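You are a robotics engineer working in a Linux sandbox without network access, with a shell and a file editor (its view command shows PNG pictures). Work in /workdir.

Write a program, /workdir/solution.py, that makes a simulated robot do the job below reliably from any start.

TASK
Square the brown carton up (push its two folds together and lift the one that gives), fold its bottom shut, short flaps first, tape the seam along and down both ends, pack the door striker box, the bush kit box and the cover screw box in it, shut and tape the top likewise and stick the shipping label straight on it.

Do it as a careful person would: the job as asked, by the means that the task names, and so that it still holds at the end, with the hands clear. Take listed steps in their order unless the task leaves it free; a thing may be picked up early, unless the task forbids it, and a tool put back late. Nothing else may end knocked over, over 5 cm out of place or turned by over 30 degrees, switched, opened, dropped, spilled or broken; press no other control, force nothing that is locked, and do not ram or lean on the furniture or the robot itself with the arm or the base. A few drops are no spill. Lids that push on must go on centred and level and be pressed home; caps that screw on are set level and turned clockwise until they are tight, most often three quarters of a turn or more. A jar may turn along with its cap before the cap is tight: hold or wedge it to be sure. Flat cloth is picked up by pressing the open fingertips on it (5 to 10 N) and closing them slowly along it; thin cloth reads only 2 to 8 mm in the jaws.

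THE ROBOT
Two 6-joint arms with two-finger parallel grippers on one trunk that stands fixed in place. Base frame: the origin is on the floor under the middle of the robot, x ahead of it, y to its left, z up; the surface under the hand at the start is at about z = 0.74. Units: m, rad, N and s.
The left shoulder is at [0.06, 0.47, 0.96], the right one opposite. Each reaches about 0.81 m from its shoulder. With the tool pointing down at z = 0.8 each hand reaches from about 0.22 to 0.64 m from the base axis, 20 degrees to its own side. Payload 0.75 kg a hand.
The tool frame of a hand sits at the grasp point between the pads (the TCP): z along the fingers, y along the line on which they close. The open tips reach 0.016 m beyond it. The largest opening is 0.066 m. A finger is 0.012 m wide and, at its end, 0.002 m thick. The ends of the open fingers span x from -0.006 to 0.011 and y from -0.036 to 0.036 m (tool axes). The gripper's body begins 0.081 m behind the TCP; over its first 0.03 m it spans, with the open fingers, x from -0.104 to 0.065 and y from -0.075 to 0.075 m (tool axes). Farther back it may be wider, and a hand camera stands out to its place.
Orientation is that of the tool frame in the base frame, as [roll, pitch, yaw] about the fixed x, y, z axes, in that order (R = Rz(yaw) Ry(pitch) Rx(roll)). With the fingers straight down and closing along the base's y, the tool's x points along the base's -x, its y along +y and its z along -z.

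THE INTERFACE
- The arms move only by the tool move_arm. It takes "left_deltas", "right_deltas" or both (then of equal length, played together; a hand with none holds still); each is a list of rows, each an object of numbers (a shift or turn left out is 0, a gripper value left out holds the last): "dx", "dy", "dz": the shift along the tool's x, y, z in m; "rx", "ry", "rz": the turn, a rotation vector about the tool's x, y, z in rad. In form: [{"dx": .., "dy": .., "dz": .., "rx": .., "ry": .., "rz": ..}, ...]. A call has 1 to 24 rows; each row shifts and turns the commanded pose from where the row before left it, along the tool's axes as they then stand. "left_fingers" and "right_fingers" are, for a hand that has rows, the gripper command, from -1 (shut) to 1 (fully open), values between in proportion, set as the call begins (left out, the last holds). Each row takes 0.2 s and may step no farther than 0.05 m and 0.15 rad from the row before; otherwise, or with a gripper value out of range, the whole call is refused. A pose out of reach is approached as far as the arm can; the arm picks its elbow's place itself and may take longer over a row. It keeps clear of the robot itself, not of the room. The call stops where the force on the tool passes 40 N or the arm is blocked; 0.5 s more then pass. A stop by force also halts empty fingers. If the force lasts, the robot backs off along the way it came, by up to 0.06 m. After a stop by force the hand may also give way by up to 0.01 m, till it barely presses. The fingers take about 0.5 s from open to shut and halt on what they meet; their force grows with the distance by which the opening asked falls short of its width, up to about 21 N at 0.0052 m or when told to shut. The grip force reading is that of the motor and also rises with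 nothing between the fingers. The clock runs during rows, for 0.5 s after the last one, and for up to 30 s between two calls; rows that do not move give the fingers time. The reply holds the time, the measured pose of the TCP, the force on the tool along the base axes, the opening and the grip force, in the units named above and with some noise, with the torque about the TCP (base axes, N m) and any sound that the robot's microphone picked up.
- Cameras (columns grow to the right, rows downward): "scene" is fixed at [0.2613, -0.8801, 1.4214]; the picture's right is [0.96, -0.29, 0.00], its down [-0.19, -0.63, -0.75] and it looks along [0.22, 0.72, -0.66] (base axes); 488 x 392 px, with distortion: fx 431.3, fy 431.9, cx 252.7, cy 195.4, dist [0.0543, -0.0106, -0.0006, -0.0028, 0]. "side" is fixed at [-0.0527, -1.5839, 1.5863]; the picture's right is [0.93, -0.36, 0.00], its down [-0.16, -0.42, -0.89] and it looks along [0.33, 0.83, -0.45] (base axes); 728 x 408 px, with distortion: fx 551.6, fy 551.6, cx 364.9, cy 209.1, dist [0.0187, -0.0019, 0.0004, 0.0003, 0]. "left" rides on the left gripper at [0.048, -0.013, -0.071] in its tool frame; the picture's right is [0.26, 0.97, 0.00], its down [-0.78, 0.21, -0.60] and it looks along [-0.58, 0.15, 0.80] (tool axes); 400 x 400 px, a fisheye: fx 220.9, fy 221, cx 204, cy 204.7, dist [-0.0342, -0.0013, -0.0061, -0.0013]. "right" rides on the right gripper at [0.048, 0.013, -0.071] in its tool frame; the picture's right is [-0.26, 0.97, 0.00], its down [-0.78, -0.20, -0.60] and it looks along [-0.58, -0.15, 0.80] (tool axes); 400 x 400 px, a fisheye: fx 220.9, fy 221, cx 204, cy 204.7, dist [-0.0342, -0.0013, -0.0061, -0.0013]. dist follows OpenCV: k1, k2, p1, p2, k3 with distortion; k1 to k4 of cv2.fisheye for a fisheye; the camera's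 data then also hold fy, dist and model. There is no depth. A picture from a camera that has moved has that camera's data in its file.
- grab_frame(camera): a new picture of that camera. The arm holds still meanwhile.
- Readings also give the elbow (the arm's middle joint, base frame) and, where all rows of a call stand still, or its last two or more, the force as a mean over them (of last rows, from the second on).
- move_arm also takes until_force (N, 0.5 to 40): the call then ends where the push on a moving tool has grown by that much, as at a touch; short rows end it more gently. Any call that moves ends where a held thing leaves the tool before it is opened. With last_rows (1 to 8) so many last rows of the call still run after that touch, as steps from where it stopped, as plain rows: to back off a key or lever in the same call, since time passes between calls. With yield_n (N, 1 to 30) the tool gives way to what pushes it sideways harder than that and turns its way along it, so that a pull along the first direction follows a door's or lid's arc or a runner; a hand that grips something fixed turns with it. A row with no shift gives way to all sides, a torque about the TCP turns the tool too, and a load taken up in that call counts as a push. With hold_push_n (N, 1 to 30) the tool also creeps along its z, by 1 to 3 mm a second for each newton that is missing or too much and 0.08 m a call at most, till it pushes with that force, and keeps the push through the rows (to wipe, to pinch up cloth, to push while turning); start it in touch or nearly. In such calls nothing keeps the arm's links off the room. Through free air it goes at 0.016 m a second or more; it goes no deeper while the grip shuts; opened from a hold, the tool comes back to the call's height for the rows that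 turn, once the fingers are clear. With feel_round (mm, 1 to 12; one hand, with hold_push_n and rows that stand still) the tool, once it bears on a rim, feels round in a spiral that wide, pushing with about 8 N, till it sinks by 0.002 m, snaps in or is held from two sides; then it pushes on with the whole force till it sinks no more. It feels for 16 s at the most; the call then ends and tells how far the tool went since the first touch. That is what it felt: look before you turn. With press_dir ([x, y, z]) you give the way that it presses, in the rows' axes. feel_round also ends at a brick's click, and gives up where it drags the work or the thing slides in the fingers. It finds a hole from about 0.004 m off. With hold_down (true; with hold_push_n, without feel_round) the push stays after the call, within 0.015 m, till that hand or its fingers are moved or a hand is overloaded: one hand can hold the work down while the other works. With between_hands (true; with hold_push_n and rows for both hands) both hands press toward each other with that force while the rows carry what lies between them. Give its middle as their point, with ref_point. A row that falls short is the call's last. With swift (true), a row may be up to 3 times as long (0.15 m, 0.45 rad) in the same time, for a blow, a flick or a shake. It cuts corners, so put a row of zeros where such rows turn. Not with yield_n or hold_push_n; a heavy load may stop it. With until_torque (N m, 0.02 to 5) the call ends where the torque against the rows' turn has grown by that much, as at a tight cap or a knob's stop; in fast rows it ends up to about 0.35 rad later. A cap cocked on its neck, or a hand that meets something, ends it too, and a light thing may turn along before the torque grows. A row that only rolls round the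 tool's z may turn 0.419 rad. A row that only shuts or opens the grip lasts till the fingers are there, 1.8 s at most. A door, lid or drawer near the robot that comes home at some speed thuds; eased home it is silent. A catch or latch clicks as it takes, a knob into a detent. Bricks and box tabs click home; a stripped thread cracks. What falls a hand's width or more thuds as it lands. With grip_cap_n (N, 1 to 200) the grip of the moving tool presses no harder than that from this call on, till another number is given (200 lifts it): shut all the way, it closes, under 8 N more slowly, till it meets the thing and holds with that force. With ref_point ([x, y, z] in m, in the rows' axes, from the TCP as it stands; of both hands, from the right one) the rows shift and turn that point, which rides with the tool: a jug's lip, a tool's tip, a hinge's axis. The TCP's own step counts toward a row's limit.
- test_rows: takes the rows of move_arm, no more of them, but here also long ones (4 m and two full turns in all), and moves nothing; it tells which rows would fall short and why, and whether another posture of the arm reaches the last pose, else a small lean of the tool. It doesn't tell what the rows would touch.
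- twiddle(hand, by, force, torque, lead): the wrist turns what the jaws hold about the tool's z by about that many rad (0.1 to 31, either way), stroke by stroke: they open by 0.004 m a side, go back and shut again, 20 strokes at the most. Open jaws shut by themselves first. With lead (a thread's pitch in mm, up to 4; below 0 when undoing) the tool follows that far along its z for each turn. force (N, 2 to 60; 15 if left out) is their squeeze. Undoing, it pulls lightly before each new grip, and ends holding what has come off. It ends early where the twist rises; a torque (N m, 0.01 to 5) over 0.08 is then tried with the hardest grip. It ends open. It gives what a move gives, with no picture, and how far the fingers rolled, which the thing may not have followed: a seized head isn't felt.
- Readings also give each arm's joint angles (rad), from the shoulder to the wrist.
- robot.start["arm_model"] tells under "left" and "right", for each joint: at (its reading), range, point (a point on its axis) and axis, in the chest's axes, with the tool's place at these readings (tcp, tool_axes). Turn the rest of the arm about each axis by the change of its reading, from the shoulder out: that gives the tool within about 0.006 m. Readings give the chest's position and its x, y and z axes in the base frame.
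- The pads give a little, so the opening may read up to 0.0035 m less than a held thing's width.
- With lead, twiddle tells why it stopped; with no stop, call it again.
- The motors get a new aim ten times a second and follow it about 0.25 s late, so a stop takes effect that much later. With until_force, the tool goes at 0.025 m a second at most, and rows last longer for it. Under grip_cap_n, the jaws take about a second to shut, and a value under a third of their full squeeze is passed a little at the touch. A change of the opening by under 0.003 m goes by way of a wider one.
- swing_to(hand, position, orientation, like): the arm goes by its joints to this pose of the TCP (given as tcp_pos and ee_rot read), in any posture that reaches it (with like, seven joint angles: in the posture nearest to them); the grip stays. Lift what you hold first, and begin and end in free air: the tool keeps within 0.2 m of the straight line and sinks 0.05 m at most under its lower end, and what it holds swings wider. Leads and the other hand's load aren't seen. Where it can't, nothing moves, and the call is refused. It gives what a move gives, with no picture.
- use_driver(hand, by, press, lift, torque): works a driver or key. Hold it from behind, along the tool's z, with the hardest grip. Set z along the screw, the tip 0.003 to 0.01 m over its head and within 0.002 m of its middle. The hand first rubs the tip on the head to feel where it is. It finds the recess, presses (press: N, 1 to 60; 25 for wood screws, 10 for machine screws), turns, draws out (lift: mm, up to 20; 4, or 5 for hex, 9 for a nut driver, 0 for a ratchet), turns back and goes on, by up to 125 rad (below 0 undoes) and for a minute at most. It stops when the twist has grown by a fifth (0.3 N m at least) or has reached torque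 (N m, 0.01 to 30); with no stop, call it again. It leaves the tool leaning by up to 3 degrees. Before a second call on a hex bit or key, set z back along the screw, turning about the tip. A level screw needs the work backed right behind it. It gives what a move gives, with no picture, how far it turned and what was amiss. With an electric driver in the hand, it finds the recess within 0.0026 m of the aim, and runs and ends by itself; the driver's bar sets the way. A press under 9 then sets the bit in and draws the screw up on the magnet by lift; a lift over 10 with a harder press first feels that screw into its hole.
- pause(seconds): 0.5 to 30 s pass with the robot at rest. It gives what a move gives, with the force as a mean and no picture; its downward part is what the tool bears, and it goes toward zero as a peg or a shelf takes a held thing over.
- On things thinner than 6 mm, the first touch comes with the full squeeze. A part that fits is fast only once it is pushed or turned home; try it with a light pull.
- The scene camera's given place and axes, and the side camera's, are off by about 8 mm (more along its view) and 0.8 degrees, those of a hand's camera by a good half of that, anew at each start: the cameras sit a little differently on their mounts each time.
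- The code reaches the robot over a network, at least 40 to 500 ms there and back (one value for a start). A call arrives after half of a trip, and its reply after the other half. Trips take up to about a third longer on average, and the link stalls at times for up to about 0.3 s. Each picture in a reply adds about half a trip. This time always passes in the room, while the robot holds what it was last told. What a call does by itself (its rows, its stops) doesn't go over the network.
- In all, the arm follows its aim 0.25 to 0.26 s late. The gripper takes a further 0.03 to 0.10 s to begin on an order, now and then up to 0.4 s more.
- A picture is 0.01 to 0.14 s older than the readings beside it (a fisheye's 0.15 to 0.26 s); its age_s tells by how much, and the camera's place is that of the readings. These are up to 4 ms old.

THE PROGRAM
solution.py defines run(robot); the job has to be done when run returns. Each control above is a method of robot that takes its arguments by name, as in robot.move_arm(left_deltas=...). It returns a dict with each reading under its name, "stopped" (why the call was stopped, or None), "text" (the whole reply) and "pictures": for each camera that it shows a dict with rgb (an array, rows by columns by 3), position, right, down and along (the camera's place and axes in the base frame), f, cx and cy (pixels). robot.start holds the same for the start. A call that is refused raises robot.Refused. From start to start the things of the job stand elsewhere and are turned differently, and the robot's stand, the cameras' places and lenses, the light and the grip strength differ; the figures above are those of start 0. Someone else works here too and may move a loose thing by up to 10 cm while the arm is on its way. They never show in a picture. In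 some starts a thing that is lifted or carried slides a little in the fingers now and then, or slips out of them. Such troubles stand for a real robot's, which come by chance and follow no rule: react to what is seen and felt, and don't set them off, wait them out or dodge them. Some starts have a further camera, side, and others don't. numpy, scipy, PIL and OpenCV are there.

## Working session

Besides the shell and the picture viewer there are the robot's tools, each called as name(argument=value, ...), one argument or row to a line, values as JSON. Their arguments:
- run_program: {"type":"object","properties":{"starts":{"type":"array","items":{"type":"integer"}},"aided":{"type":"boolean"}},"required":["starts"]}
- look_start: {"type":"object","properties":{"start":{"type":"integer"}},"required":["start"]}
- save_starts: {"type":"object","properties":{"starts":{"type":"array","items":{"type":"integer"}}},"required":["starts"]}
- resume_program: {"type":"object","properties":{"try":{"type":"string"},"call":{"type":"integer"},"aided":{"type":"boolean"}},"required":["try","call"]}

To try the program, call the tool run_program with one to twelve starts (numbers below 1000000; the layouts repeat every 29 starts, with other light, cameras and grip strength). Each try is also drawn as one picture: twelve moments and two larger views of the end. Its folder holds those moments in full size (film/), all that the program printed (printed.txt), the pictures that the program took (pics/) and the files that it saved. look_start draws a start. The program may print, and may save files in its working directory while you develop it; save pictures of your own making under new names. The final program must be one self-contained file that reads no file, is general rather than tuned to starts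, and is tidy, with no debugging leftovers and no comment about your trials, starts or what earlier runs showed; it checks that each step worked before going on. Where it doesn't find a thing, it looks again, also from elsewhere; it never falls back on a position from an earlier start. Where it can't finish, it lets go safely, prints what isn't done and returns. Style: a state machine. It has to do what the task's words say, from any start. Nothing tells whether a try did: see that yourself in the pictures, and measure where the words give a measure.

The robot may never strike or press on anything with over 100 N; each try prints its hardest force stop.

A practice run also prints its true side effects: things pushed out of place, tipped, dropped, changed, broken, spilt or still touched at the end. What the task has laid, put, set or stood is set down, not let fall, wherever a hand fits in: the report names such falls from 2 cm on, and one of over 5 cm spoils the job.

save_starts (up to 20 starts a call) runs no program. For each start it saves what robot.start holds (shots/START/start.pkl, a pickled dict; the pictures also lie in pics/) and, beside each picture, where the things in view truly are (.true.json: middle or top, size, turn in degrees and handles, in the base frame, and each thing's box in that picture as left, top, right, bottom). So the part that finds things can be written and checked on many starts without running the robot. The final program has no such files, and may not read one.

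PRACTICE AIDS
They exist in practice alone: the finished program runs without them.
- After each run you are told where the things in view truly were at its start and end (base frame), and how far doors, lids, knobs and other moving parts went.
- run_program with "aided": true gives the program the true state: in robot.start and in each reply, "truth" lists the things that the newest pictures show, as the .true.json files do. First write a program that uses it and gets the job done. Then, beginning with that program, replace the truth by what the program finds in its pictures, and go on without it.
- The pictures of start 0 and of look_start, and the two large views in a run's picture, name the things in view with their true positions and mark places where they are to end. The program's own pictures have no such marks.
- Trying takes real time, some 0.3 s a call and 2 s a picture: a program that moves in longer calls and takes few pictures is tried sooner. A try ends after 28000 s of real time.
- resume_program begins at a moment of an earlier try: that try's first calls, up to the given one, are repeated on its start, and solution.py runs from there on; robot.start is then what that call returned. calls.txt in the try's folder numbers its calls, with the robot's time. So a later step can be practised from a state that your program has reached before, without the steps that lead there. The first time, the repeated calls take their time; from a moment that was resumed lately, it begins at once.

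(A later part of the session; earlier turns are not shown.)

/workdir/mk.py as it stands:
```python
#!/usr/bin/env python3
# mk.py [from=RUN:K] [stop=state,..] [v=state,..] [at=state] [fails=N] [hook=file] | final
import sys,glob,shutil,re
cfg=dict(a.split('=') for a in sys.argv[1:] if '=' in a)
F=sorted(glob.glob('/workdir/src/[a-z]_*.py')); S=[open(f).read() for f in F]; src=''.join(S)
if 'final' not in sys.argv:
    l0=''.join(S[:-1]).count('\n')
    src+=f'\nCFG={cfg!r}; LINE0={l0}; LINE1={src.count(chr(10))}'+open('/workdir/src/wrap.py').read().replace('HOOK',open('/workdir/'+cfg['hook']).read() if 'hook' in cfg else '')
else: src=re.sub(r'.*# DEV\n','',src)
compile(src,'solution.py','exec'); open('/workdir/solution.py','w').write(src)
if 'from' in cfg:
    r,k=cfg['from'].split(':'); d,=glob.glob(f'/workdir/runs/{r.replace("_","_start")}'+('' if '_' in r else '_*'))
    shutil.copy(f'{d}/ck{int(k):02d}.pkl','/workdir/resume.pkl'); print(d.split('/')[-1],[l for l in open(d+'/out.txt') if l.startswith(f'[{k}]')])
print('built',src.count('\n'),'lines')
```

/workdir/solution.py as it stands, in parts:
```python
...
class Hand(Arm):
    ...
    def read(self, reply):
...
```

```bash
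cd /workdir && export OMP_NUM_THREADS=1 OPENBLAS_NUM_THREADS=1 && ./lint.py; ./mk.py final; wc solution.py
```

```text
undefined set()
unused {'__add__', '__call__', '__sub__', '__matmul__', '_'}
unread attrs set()
unknown self attrs {'items'}
unused local passing_places {'_zone'}
long [] trailing []
built 2514 lines
  2514  15568 126051 solution.py
```

```bash
cd /workdir && cp solution.py old/final_116.py && python3 -c "import ast;ast.parse(open('solution.py').read())" && grep -n "DEV\|truth\|open(\|pickle\|imwrite" solution.py | head; grep -n "self.items" solution.py | head -5
```

```text
506:        return min((b.distance(shape) for name, blocks in self.items() if name not in but for b in blocks), default=1.0)
```

run_program(
  starts=[207,208,209,210,211,212,213,214,215,216,217,218],
)

```text
start 207: the program ran to its end; ended at 1194 s after 605 calls; force stops 0; side effects: none; picture: runs/116_start207/film.png
truly, at the start (base frame, m): brown carton middle [0.381, -0.057, 0.742], turned -4.0 degrees; door striker box middle [0.364, 0.204, 0.761], turned -123.0 degrees; brown carton inside top [0.378, -0.102, 0.818], turned -4.0 degrees; bush kit box middle [0.53, 0.183, 0.758], turned 144.0 degrees; cover screw box middle [0.484, 0.34, 0.755], turned 58.0 degrees; shipping label middle [0.653, 0.192, 0.815], turned -103.0 degrees; brown carton left bottom flap middle [0.34, -0.139, 0.748], turned to 0.0 degrees (shut 90.0, open 0.0); brown carton left wall middle [0.346, -0.055, 0.748], turned to 2.0 degrees (shut 90.0, open 0.0); brown carton front bottom flap middle [0.375, -0.146, 0.742], turned to 0.0 degrees (shut 90.0, open 0.0); brown carton left top flap middle [0.352, 0.03, 0.748], turned to 0.0 degrees (shut 90.0, open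 0.0); brown carton front top flap middle [0.387, 0.032, 0.742], turned to 0.0 degrees (shut 90.0, open 0.0); brown carton back bottom flap middle [0.525, -0.156, 0.751], turned to 0.0 degrees (shut 90.0, open 0.0); brown carton back wall middle [0.531, -0.067, 0.751], turned to 178.0 degrees (shut 90.0, open 0.0); brown carton back top flap middle [0.537, 0.021, 0.751], turned to 0.0 degrees (shut 90.0, open 0.0); brown carton right bottom flap middle [0.56, -0.155, 0.744], turned to -0.0 degrees (shut 90.0, open 0.0); brown carton right top flap middle [0.572, 0.015, 0.744], turned to -0.0 degrees (shut 90.0, open 0.0)
truly, at the end (base frame, m): brown carton middle [0.436, -0.047, 0.792], turned -58.0 degrees; door striker box middle [0.417, -0.14, 0.768], turned 33.0 degrees; brown carton inside top [0.371, -0.088, 0.748], turned -58.0 degrees; bush kit box middle [0.367, -0.021, 0.765], turned -147.0 degrees; cover screw box middle [0.403, -0.075, 0.758], turned 33.0 degrees; shipping label middle [0.403, -0.067, 0.845], turned -150.0 degrees
truly, parts that move: brown carton left bottom flap turns from 90 (shut) to 0 (open) degrees: 0 at the start, 0 to 127 on the way, 89.7 at the end; brown carton left wall turns from 90 (shut) to 0 (open) degrees: 2 at the start, 2 to 128.5 on the way, 87.8 at the end; brown carton front bottom flap turns from 90 (shut) to 0 (open) degrees: 0 at the start, 0 to 90.3 on the way, 90 at the end; brown carton left top flap turns from 90 (shut) to 0 (open) degrees: 0 at the start, 0 to 124.3 on the way, 90 at the end; brown carton front top flap turns from 90 (shut) to 0 (open) degrees: 0 at the start, -0.5 to 90.3 on the way, 90.3 at the end; brown carton back bottom flap turns from 90 (shut) to 0 (open) degrees: 0 at the start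, -0.2 to 90.3 on the way, 90 at the end; brown carton back wall turns from 90 (shut) to 0 (open) degrees: 178 at the start, 51.5 to 178 on the way, 92.2 at the end; brown carton back top flap turns from 90 (shut) to 0 (open) degrees: 0 at the start, -0.8 to 90.3 on the way, 89.7 at the end
The job is done.

start 208: the program ran to its end; ended at 1164 s after 680 calls; force stops 0; side effects: none; picture: runs/116_start208/film.png
truly, at the start (base frame, m): brown carton middle [0.409, -0.189, 0.742], turned -38.0 degrees; door striker box middle [0.411, 0.091, 0.761], turned 72.0 degrees; brown carton inside top [0.382, -0.224, 0.818], turned -38.0 degrees; bush kit box middle [0.529, -0.011, 0.758], turned 60.0 degrees; cover screw box middle [0.308, 0.203, 0.755], turned -159.0 degrees; shipping label middle [0.61, 0.164, 0.815], turned -61.0 degrees; brown carton left wall middle [0.382, -0.167, 0.748], turned to 2.0 degrees (shut 90.0, open 0.0); brown carton left bottom flap middle [0.329, -0.234, 0.748], turned to 0.0 degrees (shut 90.0, open 0.0); brown carton front bottom flap middle [0.355, -0.259, 0.742], turned to 0.0 degrees (shut 90.0, open 0.0); brown carton left top flap middle [0.434, -0.1, 0.748], turned to 0.0 degrees (shut 90.0, open 0.0); brown carton front top flap middle [0.464, -0.119, 0.742], turned to 0.0 degrees (shut 90.0, open 0.0); brown carton back wall middle [0.527, -0.281, 0.751], turned to 178.0 degrees (shut 90.0, open 0.0); brown carton back bottom flap middle [0.473, -0.351, 0.751], turned to 0.0 degrees (shut 90.0, open 0.0); brown carton back top flap middle [0.582, -0.211, 0.751], turned to 0.0 degrees (shut 90.0, open 0.0); brown carton right top flap middle [0.607, -0.236, 0.744], turned to -0.0 degrees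 (shut 90.0, open 0.0); red tape gun middle [0.484, -0.516, 0.769], turned 10.0 degrees
truly, at the end (base frame, m): brown carton middle [0.438, -0.046, 0.792], turned -59.0 degrees; door striker box middle [0.415, -0.141, 0.768], turned -147.0 degrees; brown carton inside top [0.372, -0.085, 0.748], turned -59.0 degrees; bush kit box middle [0.363, -0.02, 0.765], turned -148.0 degrees; cover screw box middle [0.401, -0.074, 0.758], turned 31.0 degrees; shipping label middle [0.407, -0.066, 0.845], turned -149.0 degrees; brown carton right top flap middle [0.41, -0.152, 0.839], turned to 90.0 degrees (shut 90.0, open 0.0); brown carton back top flap middle [0.342, -0.11, 0.843], turned to 89.8 degrees (shut 90.0, open 0.0); brown carton back wall middle [0.31, -0.13, 0.792], turned to 92.5 degrees (shut 90.0, open 0.0); brown carton right wall middle [0.431, -0.184, 0.792], turned to 87.5 degrees (shut 90.0, open 0.0); brown carton front top flap middle [0.405, -0.065, 0.843], turned to 90.3 degrees (shut 90.0, open 0.0); red tape gun middle [0.485, -0.516, 0.769], turned 11.0 degrees
truly, parts that move: brown carton left wall turns from 90 (shut) to 0 (open) degrees: 2 at the start, 2 to 129 on the way, 87.5 at the end; brown carton left bottom flap turns from 90 (shut) to 0 (open) degrees: 0 at the start, 0 to 126.9 on the way, 89.7 at the end; brown carton front bottom flap turns from 90 (shut) to 0 (open) degrees: 0 at the start, -0.3 to 90.3 on the way, 90 at the end; brown carton left top flap turns from 90 (shut) to 0 (open) degrees: 0 at the start, 0 to 121.7 on the way, 90 at the end; brown carton front top flap turns from 90 (shut) to 0 (open) degrees: 0 at the start, -0.2 to 90.3 on the way, 90.3 at the end; brown carton back wall turns from 90 (shut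) to 0 (open) degrees: 178 at the start, 51 to 178 on the way, 92.5 at the end; brown carton back bottom flap turns from 90 (shut) to 0 (open) degrees: 0 at the start, -0.1 to 90.3 on the way, 90 at the end; brown carton back top flap turns from 90 (shut) to 0 (open) degrees: 0 at the start, -0.9 to 90.3 on the way, 89.8 at the end
make_room: a move was stopped: stopped in row 4 (right hand): the held thing left the tool; the commanded pose is now the measured one
The job is done.

start 209: the program ran to its end; ended at 1507 s after 747 calls; force stops 0; side effects: none; picture: runs/116_start209/film.png
truly, at the start (base frame, m): brown carton middle [0.44, -0.125, 0.742], turned -90.0 degrees; door striker box middle [0.448, 0.115, 0.761], turned -111.0 degrees; brown carton inside top [0.395, -0.125, 0.818], turned -90.0 degrees; bush kit box middle [0.497, 0.229, 0.758], turned 11.0 degrees; cover screw box middle [0.334, 0.223, 0.755], turned -104.0 degrees; shipping label middle [0.588, 0.13, 0.815], turned -90.0 degrees; brown carton left bottom flap middle [0.355, -0.09, 0.748], turned to 0.0 degrees (shut 90.0, open 0.0); brown carton front bottom flap middle [0.351, -0.125, 0.742], turned to 0.0 degrees (shut 90.0, open 0.0); brown carton left wall middle [0.44, -0.09, 0.748], turned to 2.0 degrees (shut 90.0, open 0.0); brown carton back bottom flap middle [0.351, -0.275, 0.751], turned to 0.0 degrees (shut 90.0, open 0.0); brown carton left top flap middle [0.525, -0.09, 0.748], turned to 0.0 degrees (shut 90.0, open 0.0); brown carton back wall middle [0.44, -0.275, 0.751], turned to 178.0 degrees (shut 90.0, open 0.0); brown carton front top flap middle [0.529, -0.125, 0.742], turned to 0.0 degrees (shut 90.0, open 0.0); brown carton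 right bottom flap middle [0.355, -0.31, 0.744], turned to -0.0 degrees (shut 90.0, open 0.0); brown carton right wall middle [0.44, -0.31, 0.744], turned to 2.0 degrees (shut 90.0, open 0.0); brown carton back top flap middle [0.529, -0.275, 0.751], turned to 0.0 degrees (shut 90.0, open 0.0)
truly, at the end (base frame, m): brown carton middle [0.311, -0.122, 0.792], turned 120.0 degrees; door striker box middle [0.334, -0.03, 0.768], turned 28.0 degrees; brown carton inside top [0.377, -0.083, 0.748], turned 120.0 degrees; bush kit box middle [0.378, -0.148, 0.765], turned -147.0 degrees; cover screw box middle [0.348, -0.095, 0.758], turned -149.0 degrees; shipping label middle [0.409, -0.058, 0.845], turned -151.0 degrees
truly, parts that move: brown carton left bottom flap turns from 90 (shut) to 0 (open) degrees: 0 at the start, 0 to 126.7 on the way, 89.7 at the end; brown carton front bottom flap turns from 90 (shut) to 0 (open) degrees: 0 at the start, -1.5 to 90.3 on the way, 90 at the end; brown carton left wall turns from 90 (shut) to 0 (open) degrees: 2 at the start, 2 to 129.6 on the way, 87.9 at the end; brown carton back bottom flap turns from 90 (shut) to 0 (open) degrees: 0 at the start, -1.5 to 90.3 on the way, 90 at the end; brown carton left top flap turns from 90 (shut) to 0 (open) degrees: 0 at the start, 0 to 125.5 on the way, 89.8 at the end; brown carton back wall turns from 90 (shut) to 0 (open) degrees: 178 at the start, 50.4 to 178 on the way, 92.1 at the end; brown carton front top flap turns from 90 (shut) to 0 (open) degrees: 0 at the start, 0 to 90.3 on the way, 89.7 at the end; brown carton right bottom flap turns from 90 (shut) to 0 (open) degrees: -0 at the start, -0 to 123.8 on the way, 89.7 at the end
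check_tape: the tape has a gap
The job is done.

start 210: the program ran to its end; ended at 1073 s after 633 calls; force stops 0; side effects: bush kit box was let fall 2 cm into its place; picture: runs/116_start210/film.png
truly, at the start (base frame, m): brown carton middle [0.511, -0.05, 0.742], turned -91.0 degrees; door striker box middle [0.326, 0.18, 0.761], turned 179.0 degrees; brown carton inside top [0.467, -0.049, 0.818], turned -91.0 degrees; bush kit box middle [0.449, 0.121, 0.758], turned 2.0 degrees; cover screw box middle [0.612, 0.145, 0.755], turned -166.0 degrees; shipping label middle [0.541, 0.253, 0.815], turned -77.0 degrees; brown carton front bottom flap middle [0.423, -0.048, 0.742], turned to 0.0 degrees (shut 90.0, open 0.0); brown carton back bottom flap middle [0.42, -0.198, 0.751], turned to 0.0 degrees (shut 90.0, open 0.0); brown carton left bottom flap middle [0.427, -0.013, 0.748], turned to 0.0 degrees (shut 90.0, open 0.0); brown carton right bottom flap middle [0.423, -0.233, 0.744], turned to -0.0 degrees (shut 90.0, open 0.0); brown carton back wall middle [0.508, -0.2, 0.751], turned to 178.0 degrees (shut 90.0, open 0.0); brown carton left wall middle [0.512, -0.015, 0.748], turned to 2.0 degrees (shut 90.0, open 0.0); brown carton right wall middle [0.508, -0.235, 0.744], turned to 2.0 degrees (shut 90.0, open 0.0); label feeder middle [0.573, 0.261, 0.777], turned -77.0 degrees; brown carton left top flap middle [0.597, -0.016, 0.748], turned to 0.0 degrees (shut 90.0, open 0.0); brown carton front top flap middle [0.6, -0.051, 0.742], turned to 0.0 degrees (shut 90.0, open 0.0)
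truly, at the end (base frame, m): brown carton middle [0.427, -0.033, 0.792], turned -57.0 degrees; door striker box middle [0.409, -0.13, 0.768], turned -146.0 degrees; brown carton inside top [0.362, -0.075, 0.748], turned -57.0 degrees; bush kit box middle [0.352, -0.009, 0.765], turned 33.0 degrees; cover screw box middle [0.386, -0.056, 0.758], turned -147.0 degrees; shipping label middle [0.395, -0.053, 0.845], turned -147.0 degrees
truly, parts that move: brown carton front bottom flap turns from 90 (shut) to 0 (open) degrees: 0 at the start, 0 to 90.3 on the way, 90 at the end; brown carton back bottom flap turns from 90 (shut) to 0 (open) degrees: 0 at the start, 0 to 90.3 on the way, 90 at the end; brown carton left bottom flap turns from 90 (shut) to 0 (open) degrees: 0 at the start, 0 to 127.1 on the way, 89.7 at the end; brown carton right bottom flap turns from 90 (shut) to 0 (open) degrees: -0 at the start, -0 to 127 on the way, 89.7 at the end; brown carton back wall turns from 90 (shut) to 0 (open) degrees: 178 at the start, 50.7 to 178 on the way, 91.5 at the end; brown carton left wall turns from 90 (shut) to 0 (open) degrees: 2 at the start, 2 to 129.3 on the way, 88.5 at the end; brown carton right wall turns from 90 (shut) to 0 (open) degrees: 2 at the start, 2 to 129.3 on the way, 88.5 at the end; brown carton left top flap turns from 90 (shut) to 0 (open) degrees: 0 at the start, 0 to 123.3 on the way, 90 at the end
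The job is done.

start 211: the program ran to its end; ended at 1377 s after 757 calls; force stops 0; side effects: none; picture: runs/116_start211/film.png
truly, at the start (base frame, m): brown carton middle [0.509, -0.057, 0.742], turned -77.0 degrees; door striker box middle [0.582, 0.35, 0.761], turned 81.0 degrees; brown carton inside top [0.466, -0.067, 0.818], turned -77.0 degrees; bush kit box middle [0.426, 0.19, 0.758], turned -130.0 degrees; cover screw box middle [0.318, 0.214, 0.755], turned -20.0 degrees; shipping label middle [0.635, 0.176, 0.815], turned -67.0 degrees; brown carton left bottom flap middle [0.418, -0.042, 0.748], turned to 0.0 degrees (shut 90.0, open 0.0); brown carton front bottom flap middle [0.423, -0.077, 0.742], turned to 0.0 degrees (shut 90.0, open 0.0); brown carton back bottom flap middle [0.457, -0.223, 0.751], turned to 0.0 degrees (shut 90.0, open 0.0); brown carton left wall middle [0.501, -0.023, 0.748], turned to 2.0 degrees (shut 90.0, open 0.0); brown carton right bottom flap middle [0.468, -0.256, 0.744], turned to -0.0 degrees (shut 90.0, open 0.0); brown carton back wall middle [0.543, -0.203, 0.751], turned to 178.0 degrees (shut 90.0, open 0.0); brown carton left top flap middle [0.584, -0.004, 0.748], turned to 0.0 degrees (shut 90.0, open 0.0); brown carton right wall middle [0.551, -0.237, 0.744], turned to 2.0 degrees (shut 90.0, open 0.0); brown carton front top flap middle [0.596, -0.037, 0.742], turned to 0.0 degrees (shut 90.0, open 0.0); brown carton back top flap middle [0.63, -0.183, 0.751], turned to 0.0 degrees (shut 90.0, open 0.0)
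truly, at the end (base frame, m): brown carton middle [0.437, -0.045, 0.792], turned -58.0 degrees; door striker box middle [0.415, -0.126, 0.768], turned -147.0 degrees; shipping label middle [0.407, -0.065, 0.845], turned -150.0 degrees; brown carton right top flap middle [0.411, -0.15, 0.839], turned to 90.0 degrees (shut 90.0, open 0.0); brown carton back top flap middle [0.342, -0.109, 0.843], turned to 89.8 degrees (shut 90.0, open 0.0); brown carton back wall middle [0.309, -0.129, 0.792], turned to 91.8 degrees (shut 90.0, open 0.0); brown carton right wall middle [0.432, -0.182, 0.792], turned to 88.2 degrees (shut 90.0, open 0.0); red tape gun middle [0.49, -0.418, 0.769], turned 11.0 degrees; brown carton front top flap middle [0.405, -0.065, 0.843], turned to 90.3 degrees (shut 90.0, open 0.0)
truly, parts that move: brown carton left bottom flap turns from 90 (shut) to 0 (open) degrees: 0 at the start, 0 to 127 on the way, 89.7 at the end; brown carton front bottom flap turns from 90 (shut) to 0 (open) degrees: 0 at the start, 0 to 90.3 on the way, 90 at the end; brown carton back bottom flap turns from 90 (shut) to 0 (open) degrees: 0 at the start, 0 to 90.3 on the way, 90 at the end; brown carton left wall turns from 90 (shut) to 0 (open) degrees: 2 at the start, 2 to 129.1 on the way, 88.2 at the end; brown carton right bottom flap turns from 90 (shut) to 0 (open) degrees: -0 at the start, -0 to 126.7 on the way, 89.7 at the end; brown carton back wall turns from 90 (shut) to 0 (open) degrees: 178 at the start, 50.9 to 178 on the way, 91.8 at the end; brown carton left top flap turns from 90 (shut) to 0 (open) degrees: 0 at the start, 0 to 124.5 on the way, 90 at the end; brown carton right wall turns from 90 (shut) to 0 (open) degrees: 2 at the start, 2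 to 129.1 on the way, 88.2 at the end
survey: the cover screw box cannot be measured
lay_gun_down: a move was stopped: stopped in row 1 (right hand): the held thing left the tool; the commanded pose is now the measured one
The job is done.

start 212: the program ran to its end; ended at 1017 s after 595 calls; force stops 0; side effects: none; picture: runs/116_start212/film.png
truly, at the start (base frame, m): brown carton middle [0.402, -0.14, 0.742], turned -85.0 degrees; door striker box middle [0.343, 0.218, 0.761], turned 108.0 degrees; brown carton inside top [0.358, -0.144, 0.818], turned -85.0 degrees; bush kit box middle [0.407, 0.068, 0.758], turned 161.0 degrees; cover screw box middle [0.487, 0.19, 0.755], turned -140.0 degrees; shipping label middle [0.575, 0.057, 0.815], turned -123.0 degrees; brown carton back bottom flap middle [0.327, -0.297, 0.751], turned to 0.0 degrees (shut 90.0, open 0.0); brown carton back wall middle [0.416, -0.29, 0.751], turned to 178.0 degrees (shut 90.0, open 0.0); brown carton front bottom flap middle [0.314, -0.148, 0.742], turned to 0.0 degrees (shut 90.0, open 0.0); brown carton left bottom flap middle [0.315, -0.113, 0.748], turned to 0.0 degrees (shut 90.0, open 0.0); brown carton left wall middle [0.399, -0.105, 0.748], turned to 2.0 degrees (shut 90.0, open 0.0); brown carton right bottom flap middle [0.334, -0.332, 0.744], turned to -0.0 degrees (shut 90.0, open 0.0); brown carton right wall middle [0.419, -0.325, 0.744], turned to 2.0 degrees (shut 90.0, open 0.0); brown carton back top flap middle [0.504, -0.282, 0.751], turned to 0.0 degrees (shut 90.0, open 0.0); brown carton front top flap middle [0.491, -0.132, 0.742], turned to 0.0 degrees (shut 90.0, open 0.0); brown carton left top flap middle [0.484,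 -0.098, 0.748], turned to 0.0 degrees (shut 90.0, open 0.0)
truly, at the end (base frame, m): brown carton middle [0.434, -0.045, 0.792], turned -57.0 degrees; door striker box middle [0.416, -0.136, 0.768], turned -146.0 degrees; brown carton inside top [0.37, -0.088, 0.748], turned -57.0 degrees; bush kit box middle [0.361, -0.02, 0.765], turned -145.0 degrees; cover screw box middle [0.396, -0.072, 0.758], turned 33.0 degrees; shipping label middle [0.403, -0.065, 0.845], turned -148.0 degrees; brown carton right top flap middle [0.411, -0.152, 0.839], turned to 90.0 degrees (shut 90.0, open 0.0); brown carton back top flap middle [0.34, -0.113, 0.843], turned to 89.8 degrees (shut 90.0, open 0.0); brown carton back wall middle [0.309, -0.134, 0.792], turned to 92.2 degrees (shut 90.0, open 0.0); brown carton right wall middle [0.433, -0.183, 0.792], turned to 87.8 degrees (shut 90.0, open 0.0); brown carton front top flap middle [0.402, -0.066, 0.843], turned to 90.3 degrees (shut 90.0, open 0.0); red tape gun middle [0.488, -0.519, 0.769], turned 10.0 degrees
truly, parts that move: brown carton back bottom flap turns from 90 (shut) to 0 (open) degrees: 0 at the start, 0 to 90.3 on the way, 90 at the end; brown carton back wall turns from 90 (shut) to 0 (open) degrees: 178 at the start, 51.3 to 178 on the way, 92.2 at the end; brown carton front bottom flap turns from 90 (shut) to 0 (open) degrees: 0 at the start, -0.2 to 90.3 on the way, 90 at the end; brown carton left bottom flap turns from 90 (shut) to 0 (open) degrees: 0 at the start, 0 to 126.2 on the way, 89.7 at the end; brown carton left wall turns from 90 (shut) to 0 (open) degrees: 2 at the start, 2 to 128.7 on the way, 87.8 at the end; brown carton right bottom flap turns from 90 (shut) to 0 (open) degrees: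 -0 at the start, -0 to 127.2 on the way, 89.7 at the end; brown carton right wall turns from 90 (shut) to 0 (open) degrees: 2 at the start, 2 to 128.7 on the way, 87.8 at the end; brown carton back top flap turns from 90 (shut) to 0 (open) degrees: 0 at the start, -1 to 90.3 on the way, 89.8 at the end
The job is done.

start 213: the program ran to its end; ended at 1280 s after 753 calls; force stops 0; side effects: none; picture: runs/116_start213/film.png
truly, at the start (base frame, m): brown carton middle [0.377, -0.143, 0.742], turned -95.0 degrees; door striker box middle [0.345, 0.22, 0.761], turned -132.0 degrees; brown carton inside top [0.333, -0.139, 0.818], turned -95.0 degrees; bush kit box middle [0.414, 0.053, 0.758], turned 33.0 degrees; cover screw box middle [0.561, 0.041, 0.755], turned -4.0 degrees; shipping label middle [0.648, 0.117, 0.815], turned -89.0 degrees; brown carton left bottom flap middle [0.295, -0.101, 0.748], turned to 0.0 degrees (shut 90.0, open 0.0); brown carton front bottom flap middle [0.289, -0.136, 0.742], turned to 0.0 degrees (shut 90.0, open 0.0); brown carton left wall middle [0.38, -0.108, 0.748], turned to 2.0 degrees (shut 90.0, open 0.0); brown carton back bottom flap middle [0.276, -0.285, 0.751], turned to 0.0 degrees (shut 90.0, open 0.0); brown carton back wall middle [0.365, -0.292, 0.751], turned to 178.0 degrees (shut 90.0, open 0.0); brown carton left top flap middle [0.465, -0.115, 0.748], turned to 0.0 degrees (shut 90.0, open 0.0); brown carton front top flap middle [0.466, -0.15, 0.742], turned to 0.0 degrees (shut 90.0, open 0.0); brown carton right bottom flap middle [0.277, -0.32, 0.744], turned to -0.0 degrees (shut 90.0, open 0.0); brown carton right wall middle [0.362, -0.328, 0.744], turned to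 2.0 degrees (shut 90.0, open 0.0); brown carton back top flap middle [0.453, -0.3, 0.751], turned to 0.0 degrees (shut 90.0, open 0.0)
truly, at the end (base frame, m): brown carton middle [0.3, -0.129, 0.792], turned 120.0 degrees; door striker box middle [0.327, -0.041, 0.768], turned -150.0 degrees; brown carton inside top [0.366, -0.09, 0.748], turned 120.0 degrees; bush kit box middle [0.375, -0.16, 0.765], turned -145.0 degrees; cover screw box middle [0.341, -0.11, 0.758], turned -148.0 degrees; shipping label middle [0.399, -0.07, 0.845], turned -152.0 degrees; brown carton left top flap middle [0.404, -0.154, 0.839], turned to 89.8 degrees (shut 90.0, open 0.0); brown carton front top flap middle [0.333, -0.11, 0.843], turned to 89.7 degrees (shut 90.0, open 0.0); brown carton left wall middle [0.423, -0.187, 0.792], turned to 90.3 degrees (shut 90.0, open 0.0); brown carton back top flap middle [0.4, -0.072, 0.843], turned to 90.1 degrees (shut 90.0, open 0.0); red tape gun middle [0.488, -0.518, 0.769], turned 10.0 degrees
truly, parts that move: brown carton left bottom flap turns from 90 (shut) to 0 (open) degrees: 0 at the start, 0 to 126.7 on the way, 89.7 at the end; brown carton front bottom flap turns from 90 (shut) to 0 (open) degrees: 0 at the start, -0.1 to 90.3 on the way, 90 at the end; brown carton left wall turns from 90 (shut) to 0 (open) degrees: 2 at the start, 2 to 129.4 on the way, 90.3 at the end; brown carton back bottom flap turns from 90 (shut) to 0 (open) degrees: 0 at the start, -0.1 to 90.3 on the way, 90 at the end; brown carton back wall turns from 90 (shut) to 0 (open) degrees: 178 at the start, 50.6 to 178 on the way, 89.7 at the end; brown carton left top flap turns from 90 (shut) to 0 (open) degrees: 0 at the start, 0 to 125.2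 on the way, 89.8 at the end; brown carton front top flap turns from 90 (shut) to 0 (open) degrees: 0 at the start, -0.9 to 90 on the way, 89.7 at the end; brown carton right bottom flap turns from 90 (shut) to 0 (open) degrees: -0 at the start, -0 to 126.9 on the way, 89.7 at the end
check_tape: the tape has a gap
The job is done.

start 214: the program ran to its end; ended at 1255 s after 597 calls; force stops 0; side effects: none; picture: runs/116_start214/film.png
truly, at the start (base frame, m): brown carton middle [0.409, -0.078, 0.742], turned -70.0 degrees; door striker box middle [0.31, 0.185, 0.761], turned 47.0 degrees; brown carton inside top [0.367, -0.094, 0.818], turned -70.0 degrees; bush kit box middle [0.455, 0.248, 0.758], turned 18.0 degrees; cover screw box middle [0.507, 0.339, 0.755], turned -70.0 degrees; shipping label middle [0.615, 0.209, 0.815], turned -101.0 degrees; brown carton left bottom flap middle [0.317, -0.075, 0.748], turned to 0.0 degrees (shut 90.0, open 0.0); brown carton front bottom flap middle [0.325, -0.109, 0.742], turned to 0.0 degrees (shut 90.0, open 0.0); brown carton left wall middle [0.397, -0.045, 0.748], turned to 2.0 degrees (shut 90.0, open 0.0); brown carton back bottom flap middle [0.378, -0.25, 0.751], turned to 0.0 degrees (shut 90.0, open 0.0); brown carton back wall middle [0.461, -0.219, 0.751], turned to 178.0 degrees (shut 90.0, open 0.0); brown carton right bottom flap middle [0.394, -0.281, 0.744], turned to -0.0 degrees (shut 90.0, open 0.0); brown carton left top flap middle [0.476, -0.016, 0.748], turned to 0.0 degrees (shut 90.0, open 0.0); brown carton front top flap middle [0.492, -0.047, 0.742], turned to 0.0 degrees (shut 90.0, open 0.0); brown carton right wall middle [0.473, -0.252, 0.744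], turned to 2.0 degrees (shut 90.0, open 0.0); brown carton back top flap middle [0.544, -0.188, 0.751], turned to 0.0 degrees (shut 90.0, open 0.0)
truly, at the end (base frame, m): brown carton middle [0.439, -0.049, 0.792], turned -59.0 degrees; door striker box middle [0.416, -0.138, 0.768], turned 30.0 degrees; brown carton inside top [0.373, -0.088, 0.748], turned -59.0 degrees; bush kit box middle [0.367, -0.02, 0.765], turned 33.0 degrees; cover screw box middle [0.399, -0.074, 0.758], turned -148.0 degrees; shipping label middle [0.405, -0.069, 0.845], turned -150.0 degrees; brown carton right top flap middle [0.412, -0.154, 0.839], turned to 90.0 degrees (shut 90.0, open 0.0); brown carton back top flap middle [0.343, -0.113, 0.843], turned to 89.7 degrees (shut 90.0, open 0.0); brown carton back wall middle [0.31, -0.133, 0.792], turned to 92.0 degrees (shut 90.0, open 0.0); brown carton right wall middle [0.433, -0.186, 0.792], turned to 88.0 degrees (shut 90.0, open 0.0); red tape gun middle [0.49, -0.415, 0.769], turned 11.0 degrees; brown carton front top flap middle [0.406, -0.068, 0.843], turned to 90.3 degrees (shut 90.0, open 0.0)
truly, parts that move: brown carton left bottom flap turns from 90 (shut) to 0 (open) degrees: 0 at the start, 0 to 127 on the way, 89.7 at the end; brown carton front bottom flap turns from 90 (shut) to 0 (open) degrees: 0 at the start, -0.4 to 90.3 on the way, 90 at the end; brown carton left wall turns from 90 (shut) to 0 (open) degrees: 2 at the start, 2 to 129.5 on the way, 88 at the end; brown carton back bottom flap turns from 90 (shut) to 0 (open) degrees: 0 at the start, -0.4 to 90.3 on the way, 90 at the end; brown carton back wall turns from 90 (shut) to 0 (open) degrees: 178 at the start, 50.5 to 178 on the way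, 92 at the end; brown carton right bottom flap turns from 90 (shut) to 0 (open) degrees: -0 at the start, -0 to 127.2 on the way, 89.7 at the end; brown carton left top flap turns from 90 (shut) to 0 (open) degrees: 0 at the start, 0 to 125.7 on the way, 90 at the end; brown carton front top flap turns from 90 (shut) to 0 (open) degrees: 0 at the start, -0.4 to 90.3 on the way, 90.3 at the end
The job is done.

start 215: the program ran to its end; ended at 1115 s after 656 calls; force stops 0; side effects: none; picture: runs/116_start215/film.png
truly, at the start (base frame, m): door striker box middle [0.48, 0.009, 0.761], turned -90.0 degrees; brown carton inside top [0.406, -0.22, 0.818], turned -90.0 degrees; bush kit box middle [0.62, 0.137, 0.758], turned 177.0 degrees; cover screw box middle [0.379, 0.147, 0.755], turned 135.0 degrees; shipping label middle [0.59, 0.011, 0.815], turned -96.0 degrees; brown carton left bottom flap middle [0.366, -0.185, 0.748], turned to 0.0 degrees (shut 90.0, open 0.0); brown carton front bottom flap middle [0.362, -0.22, 0.742], turned to 0.0 degrees (shut 90.0, open 0.0); brown carton left wall middle [0.451, -0.186, 0.748], turned to 2.0 degrees (shut 90.0, open 0.0); brown carton back bottom flap middle [0.361, -0.37, 0.751], turned to 0.0 degrees (shut 90.0, open 0.0); brown carton left top flap middle [0.536, -0.186, 0.748], turned to 0.0 degrees (shut 90.0, open 0.0); brown carton back wall middle [0.45, -0.371, 0.751], turned to 178.0 degrees (shut 90.0, open 0.0); brown carton right bottom flap middle [0.365, -0.405, 0.744], turned to -0.0 degrees (shut 90.0, open 0.0); brown carton front top flap middle [0.54, -0.221, 0.742], turned to 0.0 degrees (shut 90.0, open 0.0); brown carton right wall middle [0.45, -0.406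, 0.744], turned to 2.0 degrees (shut 90.0, open 0.0); brown carton back top flap middle [0.539, -0.371, 0.751], turned to 0.0 degrees (shut 90.0, open 0.0); label feeder middle [0.622, 0.007, 0.777], turned -96.0 degrees
truly, at the end (base frame, m): brown carton middle [0.44, -0.053, 0.792], turned -58.0 degrees; door striker box middle [0.424, -0.149, 0.768], turned -146.0 degrees; brown carton inside top [0.375, -0.094, 0.748], turned -58.0 degrees; bush kit box middle [0.372, -0.027, 0.765], turned -144.0 degrees; cover screw box middle [0.406, -0.08, 0.758], turned 32.0 degrees; shipping label middle [0.407, -0.073, 0.845], turned -149.0 degrees
truly, parts that move: brown carton left bottom flap turns from 90 (shut) to 0 (open) degrees: 0 at the start, 0 to 125.7 on the way, 89.7 at the end; brown carton front bottom flap turns from 90 (shut) to 0 (open) degrees: 0 at the start, 0 to 90.3 on the way, 90 at the end; brown carton left wall turns from 90 (shut) to 0 (open) degrees: 2 at the start, 2 to 129.8 on the way, 87.9 at the end; brown carton back bottom flap turns from 90 (shut) to 0 (open) degrees: 0 at the start, -0.2 to 90.3 on the way, 90 at the end; brown carton left top flap turns from 90 (shut) to 0 (open) degrees: 0 at the start, 0 to 123.5 on the way, 90 at the end; brown carton back wall turns from 90 (shut) to 0 (open) degrees: 178 at the start, 50.2 to 178 on the way, 92.1 at the end; brown carton right bottom flap turns from 90 (shut) to 0 (open) degrees: -0 at the start, -0 to 127.1 on the way, 89.7 at the end; brown carton front top flap turns from 90 (shut) to 0 (open) degrees: 0 at the start, -0.6 to 90.3 on the way, 90.3 at the end
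make_room: the left arm was stopped on its way
The job is done.

start 216: the program ran to its end; ended at 1350 s after 667 calls; force stops 0; side effects: none; picture: runs/116_start216/film.png
truly, at the start (base frame, m): brown carton middle [0.44, -0.125, 0.742], turned -90.0 degrees; door striker box middle [0.323, 0.072, 0.761], turned -169.0 degrees; brown carton inside top [0.395, -0.125, 0.818], turned -90.0 degrees; bush kit box middle [0.507, 0.082, 0.758], turned -10.0 degrees; cover screw box middle [0.472, 0.201, 0.755], turned -42.0 degrees; shipping label middle [0.588, 0.13, 0.815], turned -90.0 degrees; brown carton back wall middle [0.44, -0.275, 0.751], turned to 178.0 degrees (shut 90.0, open 0.0); brown carton back bottom flap middle [0.351, -0.275, 0.751], turned to 0.0 degrees (shut 90.0, open 0.0); brown carton right wall middle [0.44, -0.31, 0.744], turned to 2.0 degrees (shut 90.0, open 0.0); brown carton front bottom flap middle [0.351, -0.125, 0.742], turned to 0.0 degrees (shut 90.0, open 0.0); brown carton right bottom flap middle [0.355, -0.31, 0.744], turned to -0.0 degrees (shut 90.0, open 0.0); brown carton left wall middle [0.44, -0.09, 0.748], turned to 2.0 degrees (shut 90.0, open 0.0); brown carton back top flap middle [0.529, -0.275, 0.751], turned to 0.0 degrees (shut 90.0, open 0.0); brown carton left bottom flap middle [0.355, -0.09, 0.748], turned to 0.0 degrees (shut 90.0, open 0.0); brown carton front top flap middle [0.529, -0.125, 0.742], turned to 0.0 degrees (shut 90.0, open 0.0); brown carton right top flap middle [0.525, -0.31, 0.744], turned to -0.0 degrees (shut 90.0, open 0.0)
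truly, at the end (base frame, m): brown carton middle [0.441, -0.046, 0.792], turned -58.0 degrees; door striker box middle [0.419, -0.138, 0.768], turned -151.0 degrees; brown carton inside top [0.376, -0.086, 0.748], turned -58.0 degrees; bush kit box middle [0.373, -0.021, 0.765], turned 31.0 degrees; cover screw box middle [0.404, -0.073, 0.758], turned 31.0 degrees; shipping label middle [0.41, -0.067, 0.845], turned -150.0 degrees
truly, parts that move: brown carton back wall turns from 90 (shut) to 0 (open) degrees: 178 at the start, 50 to 178 on the way, 92.5 at the end; brown carton back bottom flap turns from 90 (shut) to 0 (open) degrees: 0 at the start, -0.1 to 90.3 on the way, 90 at the end; brown carton right wall turns from 90 (shut) to 0 (open) degrees: 2 at the start, 2 to 130 on the way, 87.5 at the end; brown carton front bottom flap turns from 90 (shut) to 0 (open) degrees: 0 at the start, 0 to 90.3 on the way, 90 at the end; brown carton right bottom flap turns from 90 (shut) to 0 (open) degrees: -0 at the start, -0 to 125.4 on the way, 89.7 at the end; brown carton left wall turns from 90 (shut) to 0 (open) degrees: 2 at the start, 2 to 130 on the way, 87.5 at the end; brown carton back top flap turns from 90 (shut) to 0 (open) degrees: 0 at the start, -0.9 to 90.3 on the way, 89.7 at the end; brown carton left bottom flap turns from 90 (shut) to 0 (open) degrees: 0 at the start, 0 to 127 on the way, 89.7 at the end
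pack: the fingers missed the door striker box
pack: the door striker box cannot be gripped where it is
The job is done.

start 217: the program ran to its end; ended at 1107 s after 631 calls; force stops 0; side effects: none; picture: runs/116_start217/film.png
truly, at the start (base frame, m): door striker box middle [0.343, 0.171, 0.761], turned -30.0 degrees; brown carton inside top [0.517, -0.124, 0.818], turned -153.0 degrees; bush kit box middle [0.353, -0.011, 0.758], turned 25.0 degrees; cover screw box middle [0.479, 0.179, 0.755], turned 134.0 degrees; shipping label middle [0.614, 0.166, 0.815], turned -54.0 degrees; brown carton back wall middle [0.403, -0.231, 0.751], turned to 178.0 degrees (shut 90.0, open 0.0); brown carton back bottom flap middle [0.363, -0.152, 0.751], turned to 0.0 degrees (shut 90.0, open 0.0); brown carton right wall middle [0.372, -0.247, 0.744], turned to 2.0 degrees (shut 90.0, open 0.0); brown carton right bottom flap middle [0.334, -0.171, 0.744], turned to -0.0 degrees (shut 90.0, open 0.0); brown carton back top flap middle [0.443, -0.311, 0.751], turned to 0.0 degrees (shut 90.0, open 0.0); brown carton right top flap middle [0.41, -0.323, 0.744], turned to -0.0 degrees (shut 90.0, open 0.0); brown carton front bottom flap middle [0.498, -0.085, 0.742], turned to 0.0 degrees (shut 90.0, open 0.0); brown carton left wall middle [0.569, -0.148, 0.748], turned to 2.0 degrees (shut 90.0, open 0.0); brown carton left bottom flap middle [0.531, -0.072, 0.748], turned to 0.0 degrees (shut 90.0, open 0.0); brown carton front top flap middle [0.577, -0.244, 0.742], turned to 0.0 degrees (shut 90.0, open 0.0); brown carton left top flap middle [0.607, -0.224, 0.748], turned to 0.0 degrees (shut 90.0, open 0.0)
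truly, at the end (base frame, m): brown carton middle [0.452, -0.034, 0.792], turned -64.0 degrees; door striker box middle [0.421, -0.126, 0.768], turned 26.0 degrees; brown carton inside top [0.383, -0.068, 0.748], turned -64.0 degrees; bush kit box middle [0.385, -0.003, 0.765], turned -152.0 degrees; cover screw box middle [0.412, -0.058, 0.758], turned 27.0 degrees; shipping label middle [0.418, -0.053, 0.845], turned -155.0 degrees; brown carton right top flap middle [0.416, -0.137, 0.839], turned to 90.0 degrees (shut 90.0, open 0.0); brown carton back top flap middle [0.352, -0.091, 0.843], turned to 89.8 degrees (shut 90.0, open 0.0); brown carton right wall middle [0.434, -0.171, 0.792], turned to 87.4 degrees (shut 90.0, open 0.0); brown carton back wall middle [0.317, -0.108, 0.792], turned to 92.6 degrees (shut 90.0, open 0.0); red tape gun middle [0.483, -0.517, 0.769], turned 10.0 degrees
truly, parts that move: brown carton back wall turns from 90 (shut) to 0 (open) degrees: 178 at the start, 50.7 to 178 on the way, 92.6 at the end; brown carton back bottom flap turns from 90 (shut) to 0 (open) degrees: 0 at the start, -0.3 to 90.3 on the way, 90 at the end; brown carton right wall turns from 90 (shut) to 0 (open) degrees: 2 at the start, 2 to 129.3 on the way, 87.4 at the end; brown carton right bottom flap turns from 90 (shut) to 0 (open) degrees: -0 at the start, -0 to 127.1 on the way, 89.7 at the end; brown carton back top flap turns from 90 (shut) to 0 (open) degrees: 0 at the start, -0.9 to 90.3 on the way, 89.8 at the end; brown carton right top flap turns from 90 (shut) to 0 (open) degrees: -0 at the start, -0 to 127.6 on the way, 90 at the end; brown carton front bottom flap turns from 90 (shut) to 0 (open) degrees: 0 at the start, 0 to 90.3 on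 the way, 90 at the end; brown carton left wall turns from 90 (shut) to 0 (open) degrees: 2 at the start, 2 to 129.3 on the way, 87.4 at the end
The job is done.

start 218: the program ran to its end; ended at 1321 s after 658 calls; force stops 0; side effects: none; picture: runs/116_start218/film.png
truly, at the start (base frame, m): brown carton middle [0.406, -0.163, 0.742], turned -75.0 degrees; door striker box middle [0.431, 0.038, 0.761], turned -85.0 degrees; brown carton inside top [0.363, -0.175, 0.818], turned -75.0 degrees; bush kit box middle [0.589, 0.031, 0.758], turned -143.0 degrees; cover screw box middle [0.292, 0.099, 0.755], turned -165.0 degrees; shipping label middle [0.417, 0.202, 0.815], turned -54.0 degrees; label feeder middle [0.444, 0.222, 0.777], turned -54.0 degrees; brown carton back bottom flap middle [0.359, -0.331, 0.751], turned to 0.0 degrees (shut 90.0, open 0.0); brown carton back wall middle [0.445, -0.308, 0.751], turned to 178.0 degrees (shut 90.0, open 0.0); brown carton front bottom flap middle [0.32, -0.186, 0.742], turned to 0.0 degrees (shut 90.0, open 0.0); brown carton left bottom flap middle [0.315, -0.151, 0.748], turned to 0.0 degrees (shut 90.0, open 0.0); brown carton right bottom flap middle [0.372, -0.364, 0.744], turned to -0.0 degrees (shut 90.0, open 0.0); brown carton left wall middle [0.397, -0.129, 0.748], turned to 2.0 degrees (shut 90.0, open 0.0); brown carton right wall middle [0.454, -0.342, 0.744], turned to 2.0 degrees (shut 90.0, open 0.0); brown carton back top flap middle [0.53, -0.285, 0.751], turned to 0.0 degrees (shut 90.0, open 0.0); brown carton front top flap middle [0.492, -0.14, 0.742], turned to 0.0 degrees (shut 90.0, open 0.0)
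truly, at the end (base frame, m): brown carton middle [0.443, -0.043, 0.792], turned -62.0 degrees; door striker box middle [0.417, -0.131, 0.768], turned -155.0 degrees; brown carton inside top [0.376, -0.079, 0.748], turned -62.0 degrees; bush kit box middle [0.378, -0.013, 0.765], turned -153.0 degrees; cover screw box middle [0.406, -0.066, 0.758], turned 28.0 degrees; shipping label middle [0.409, -0.061, 0.845], turned -153.0 degrees; label feeder middle [0.444, 0.222, 0.777], turned -54.0 degrees
truly, parts that move: brown carton back bottom flap turns from 90 (shut) to 0 (open) degrees: 0 at the start, 0 to 90.3 on the way, 90 at the end; brown carton back wall turns from 90 (shut) to 0 (open) degrees: 178 at the start, 50.1 to 178 on the way, 92.4 at the end; brown carton front bottom flap turns from 90 (shut) to 0 (open) degrees: 0 at the start, 0 to 90.3 on the way, 90 at the end; brown carton left bottom flap turns from 90 (shut) to 0 (open) degrees: 0 at the start, 0 to 127.4 on the way, 89.7 at the end; brown carton right bottom flap turns from 90 (shut) to 0 (open) degrees: -0 at the start, -0 to 127.1 on the way, 89.7 at the end; brown carton left wall turns from 90 (shut) to 0 (open) degrees: 2 at the start, 2 to 129.9 on the way, 87.6 at the end; brown carton right wall turns from 90 (shut) to 0 (open) degrees: 2 at the start, 2 to 129.9 on the way, 87.6 at the end; brown carton back top flap turns from 90 (shut) to 0 (open) degrees: 0 at the start, -0.8 to 90.3 on the way, 89.7 at the end
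The job is done.
```

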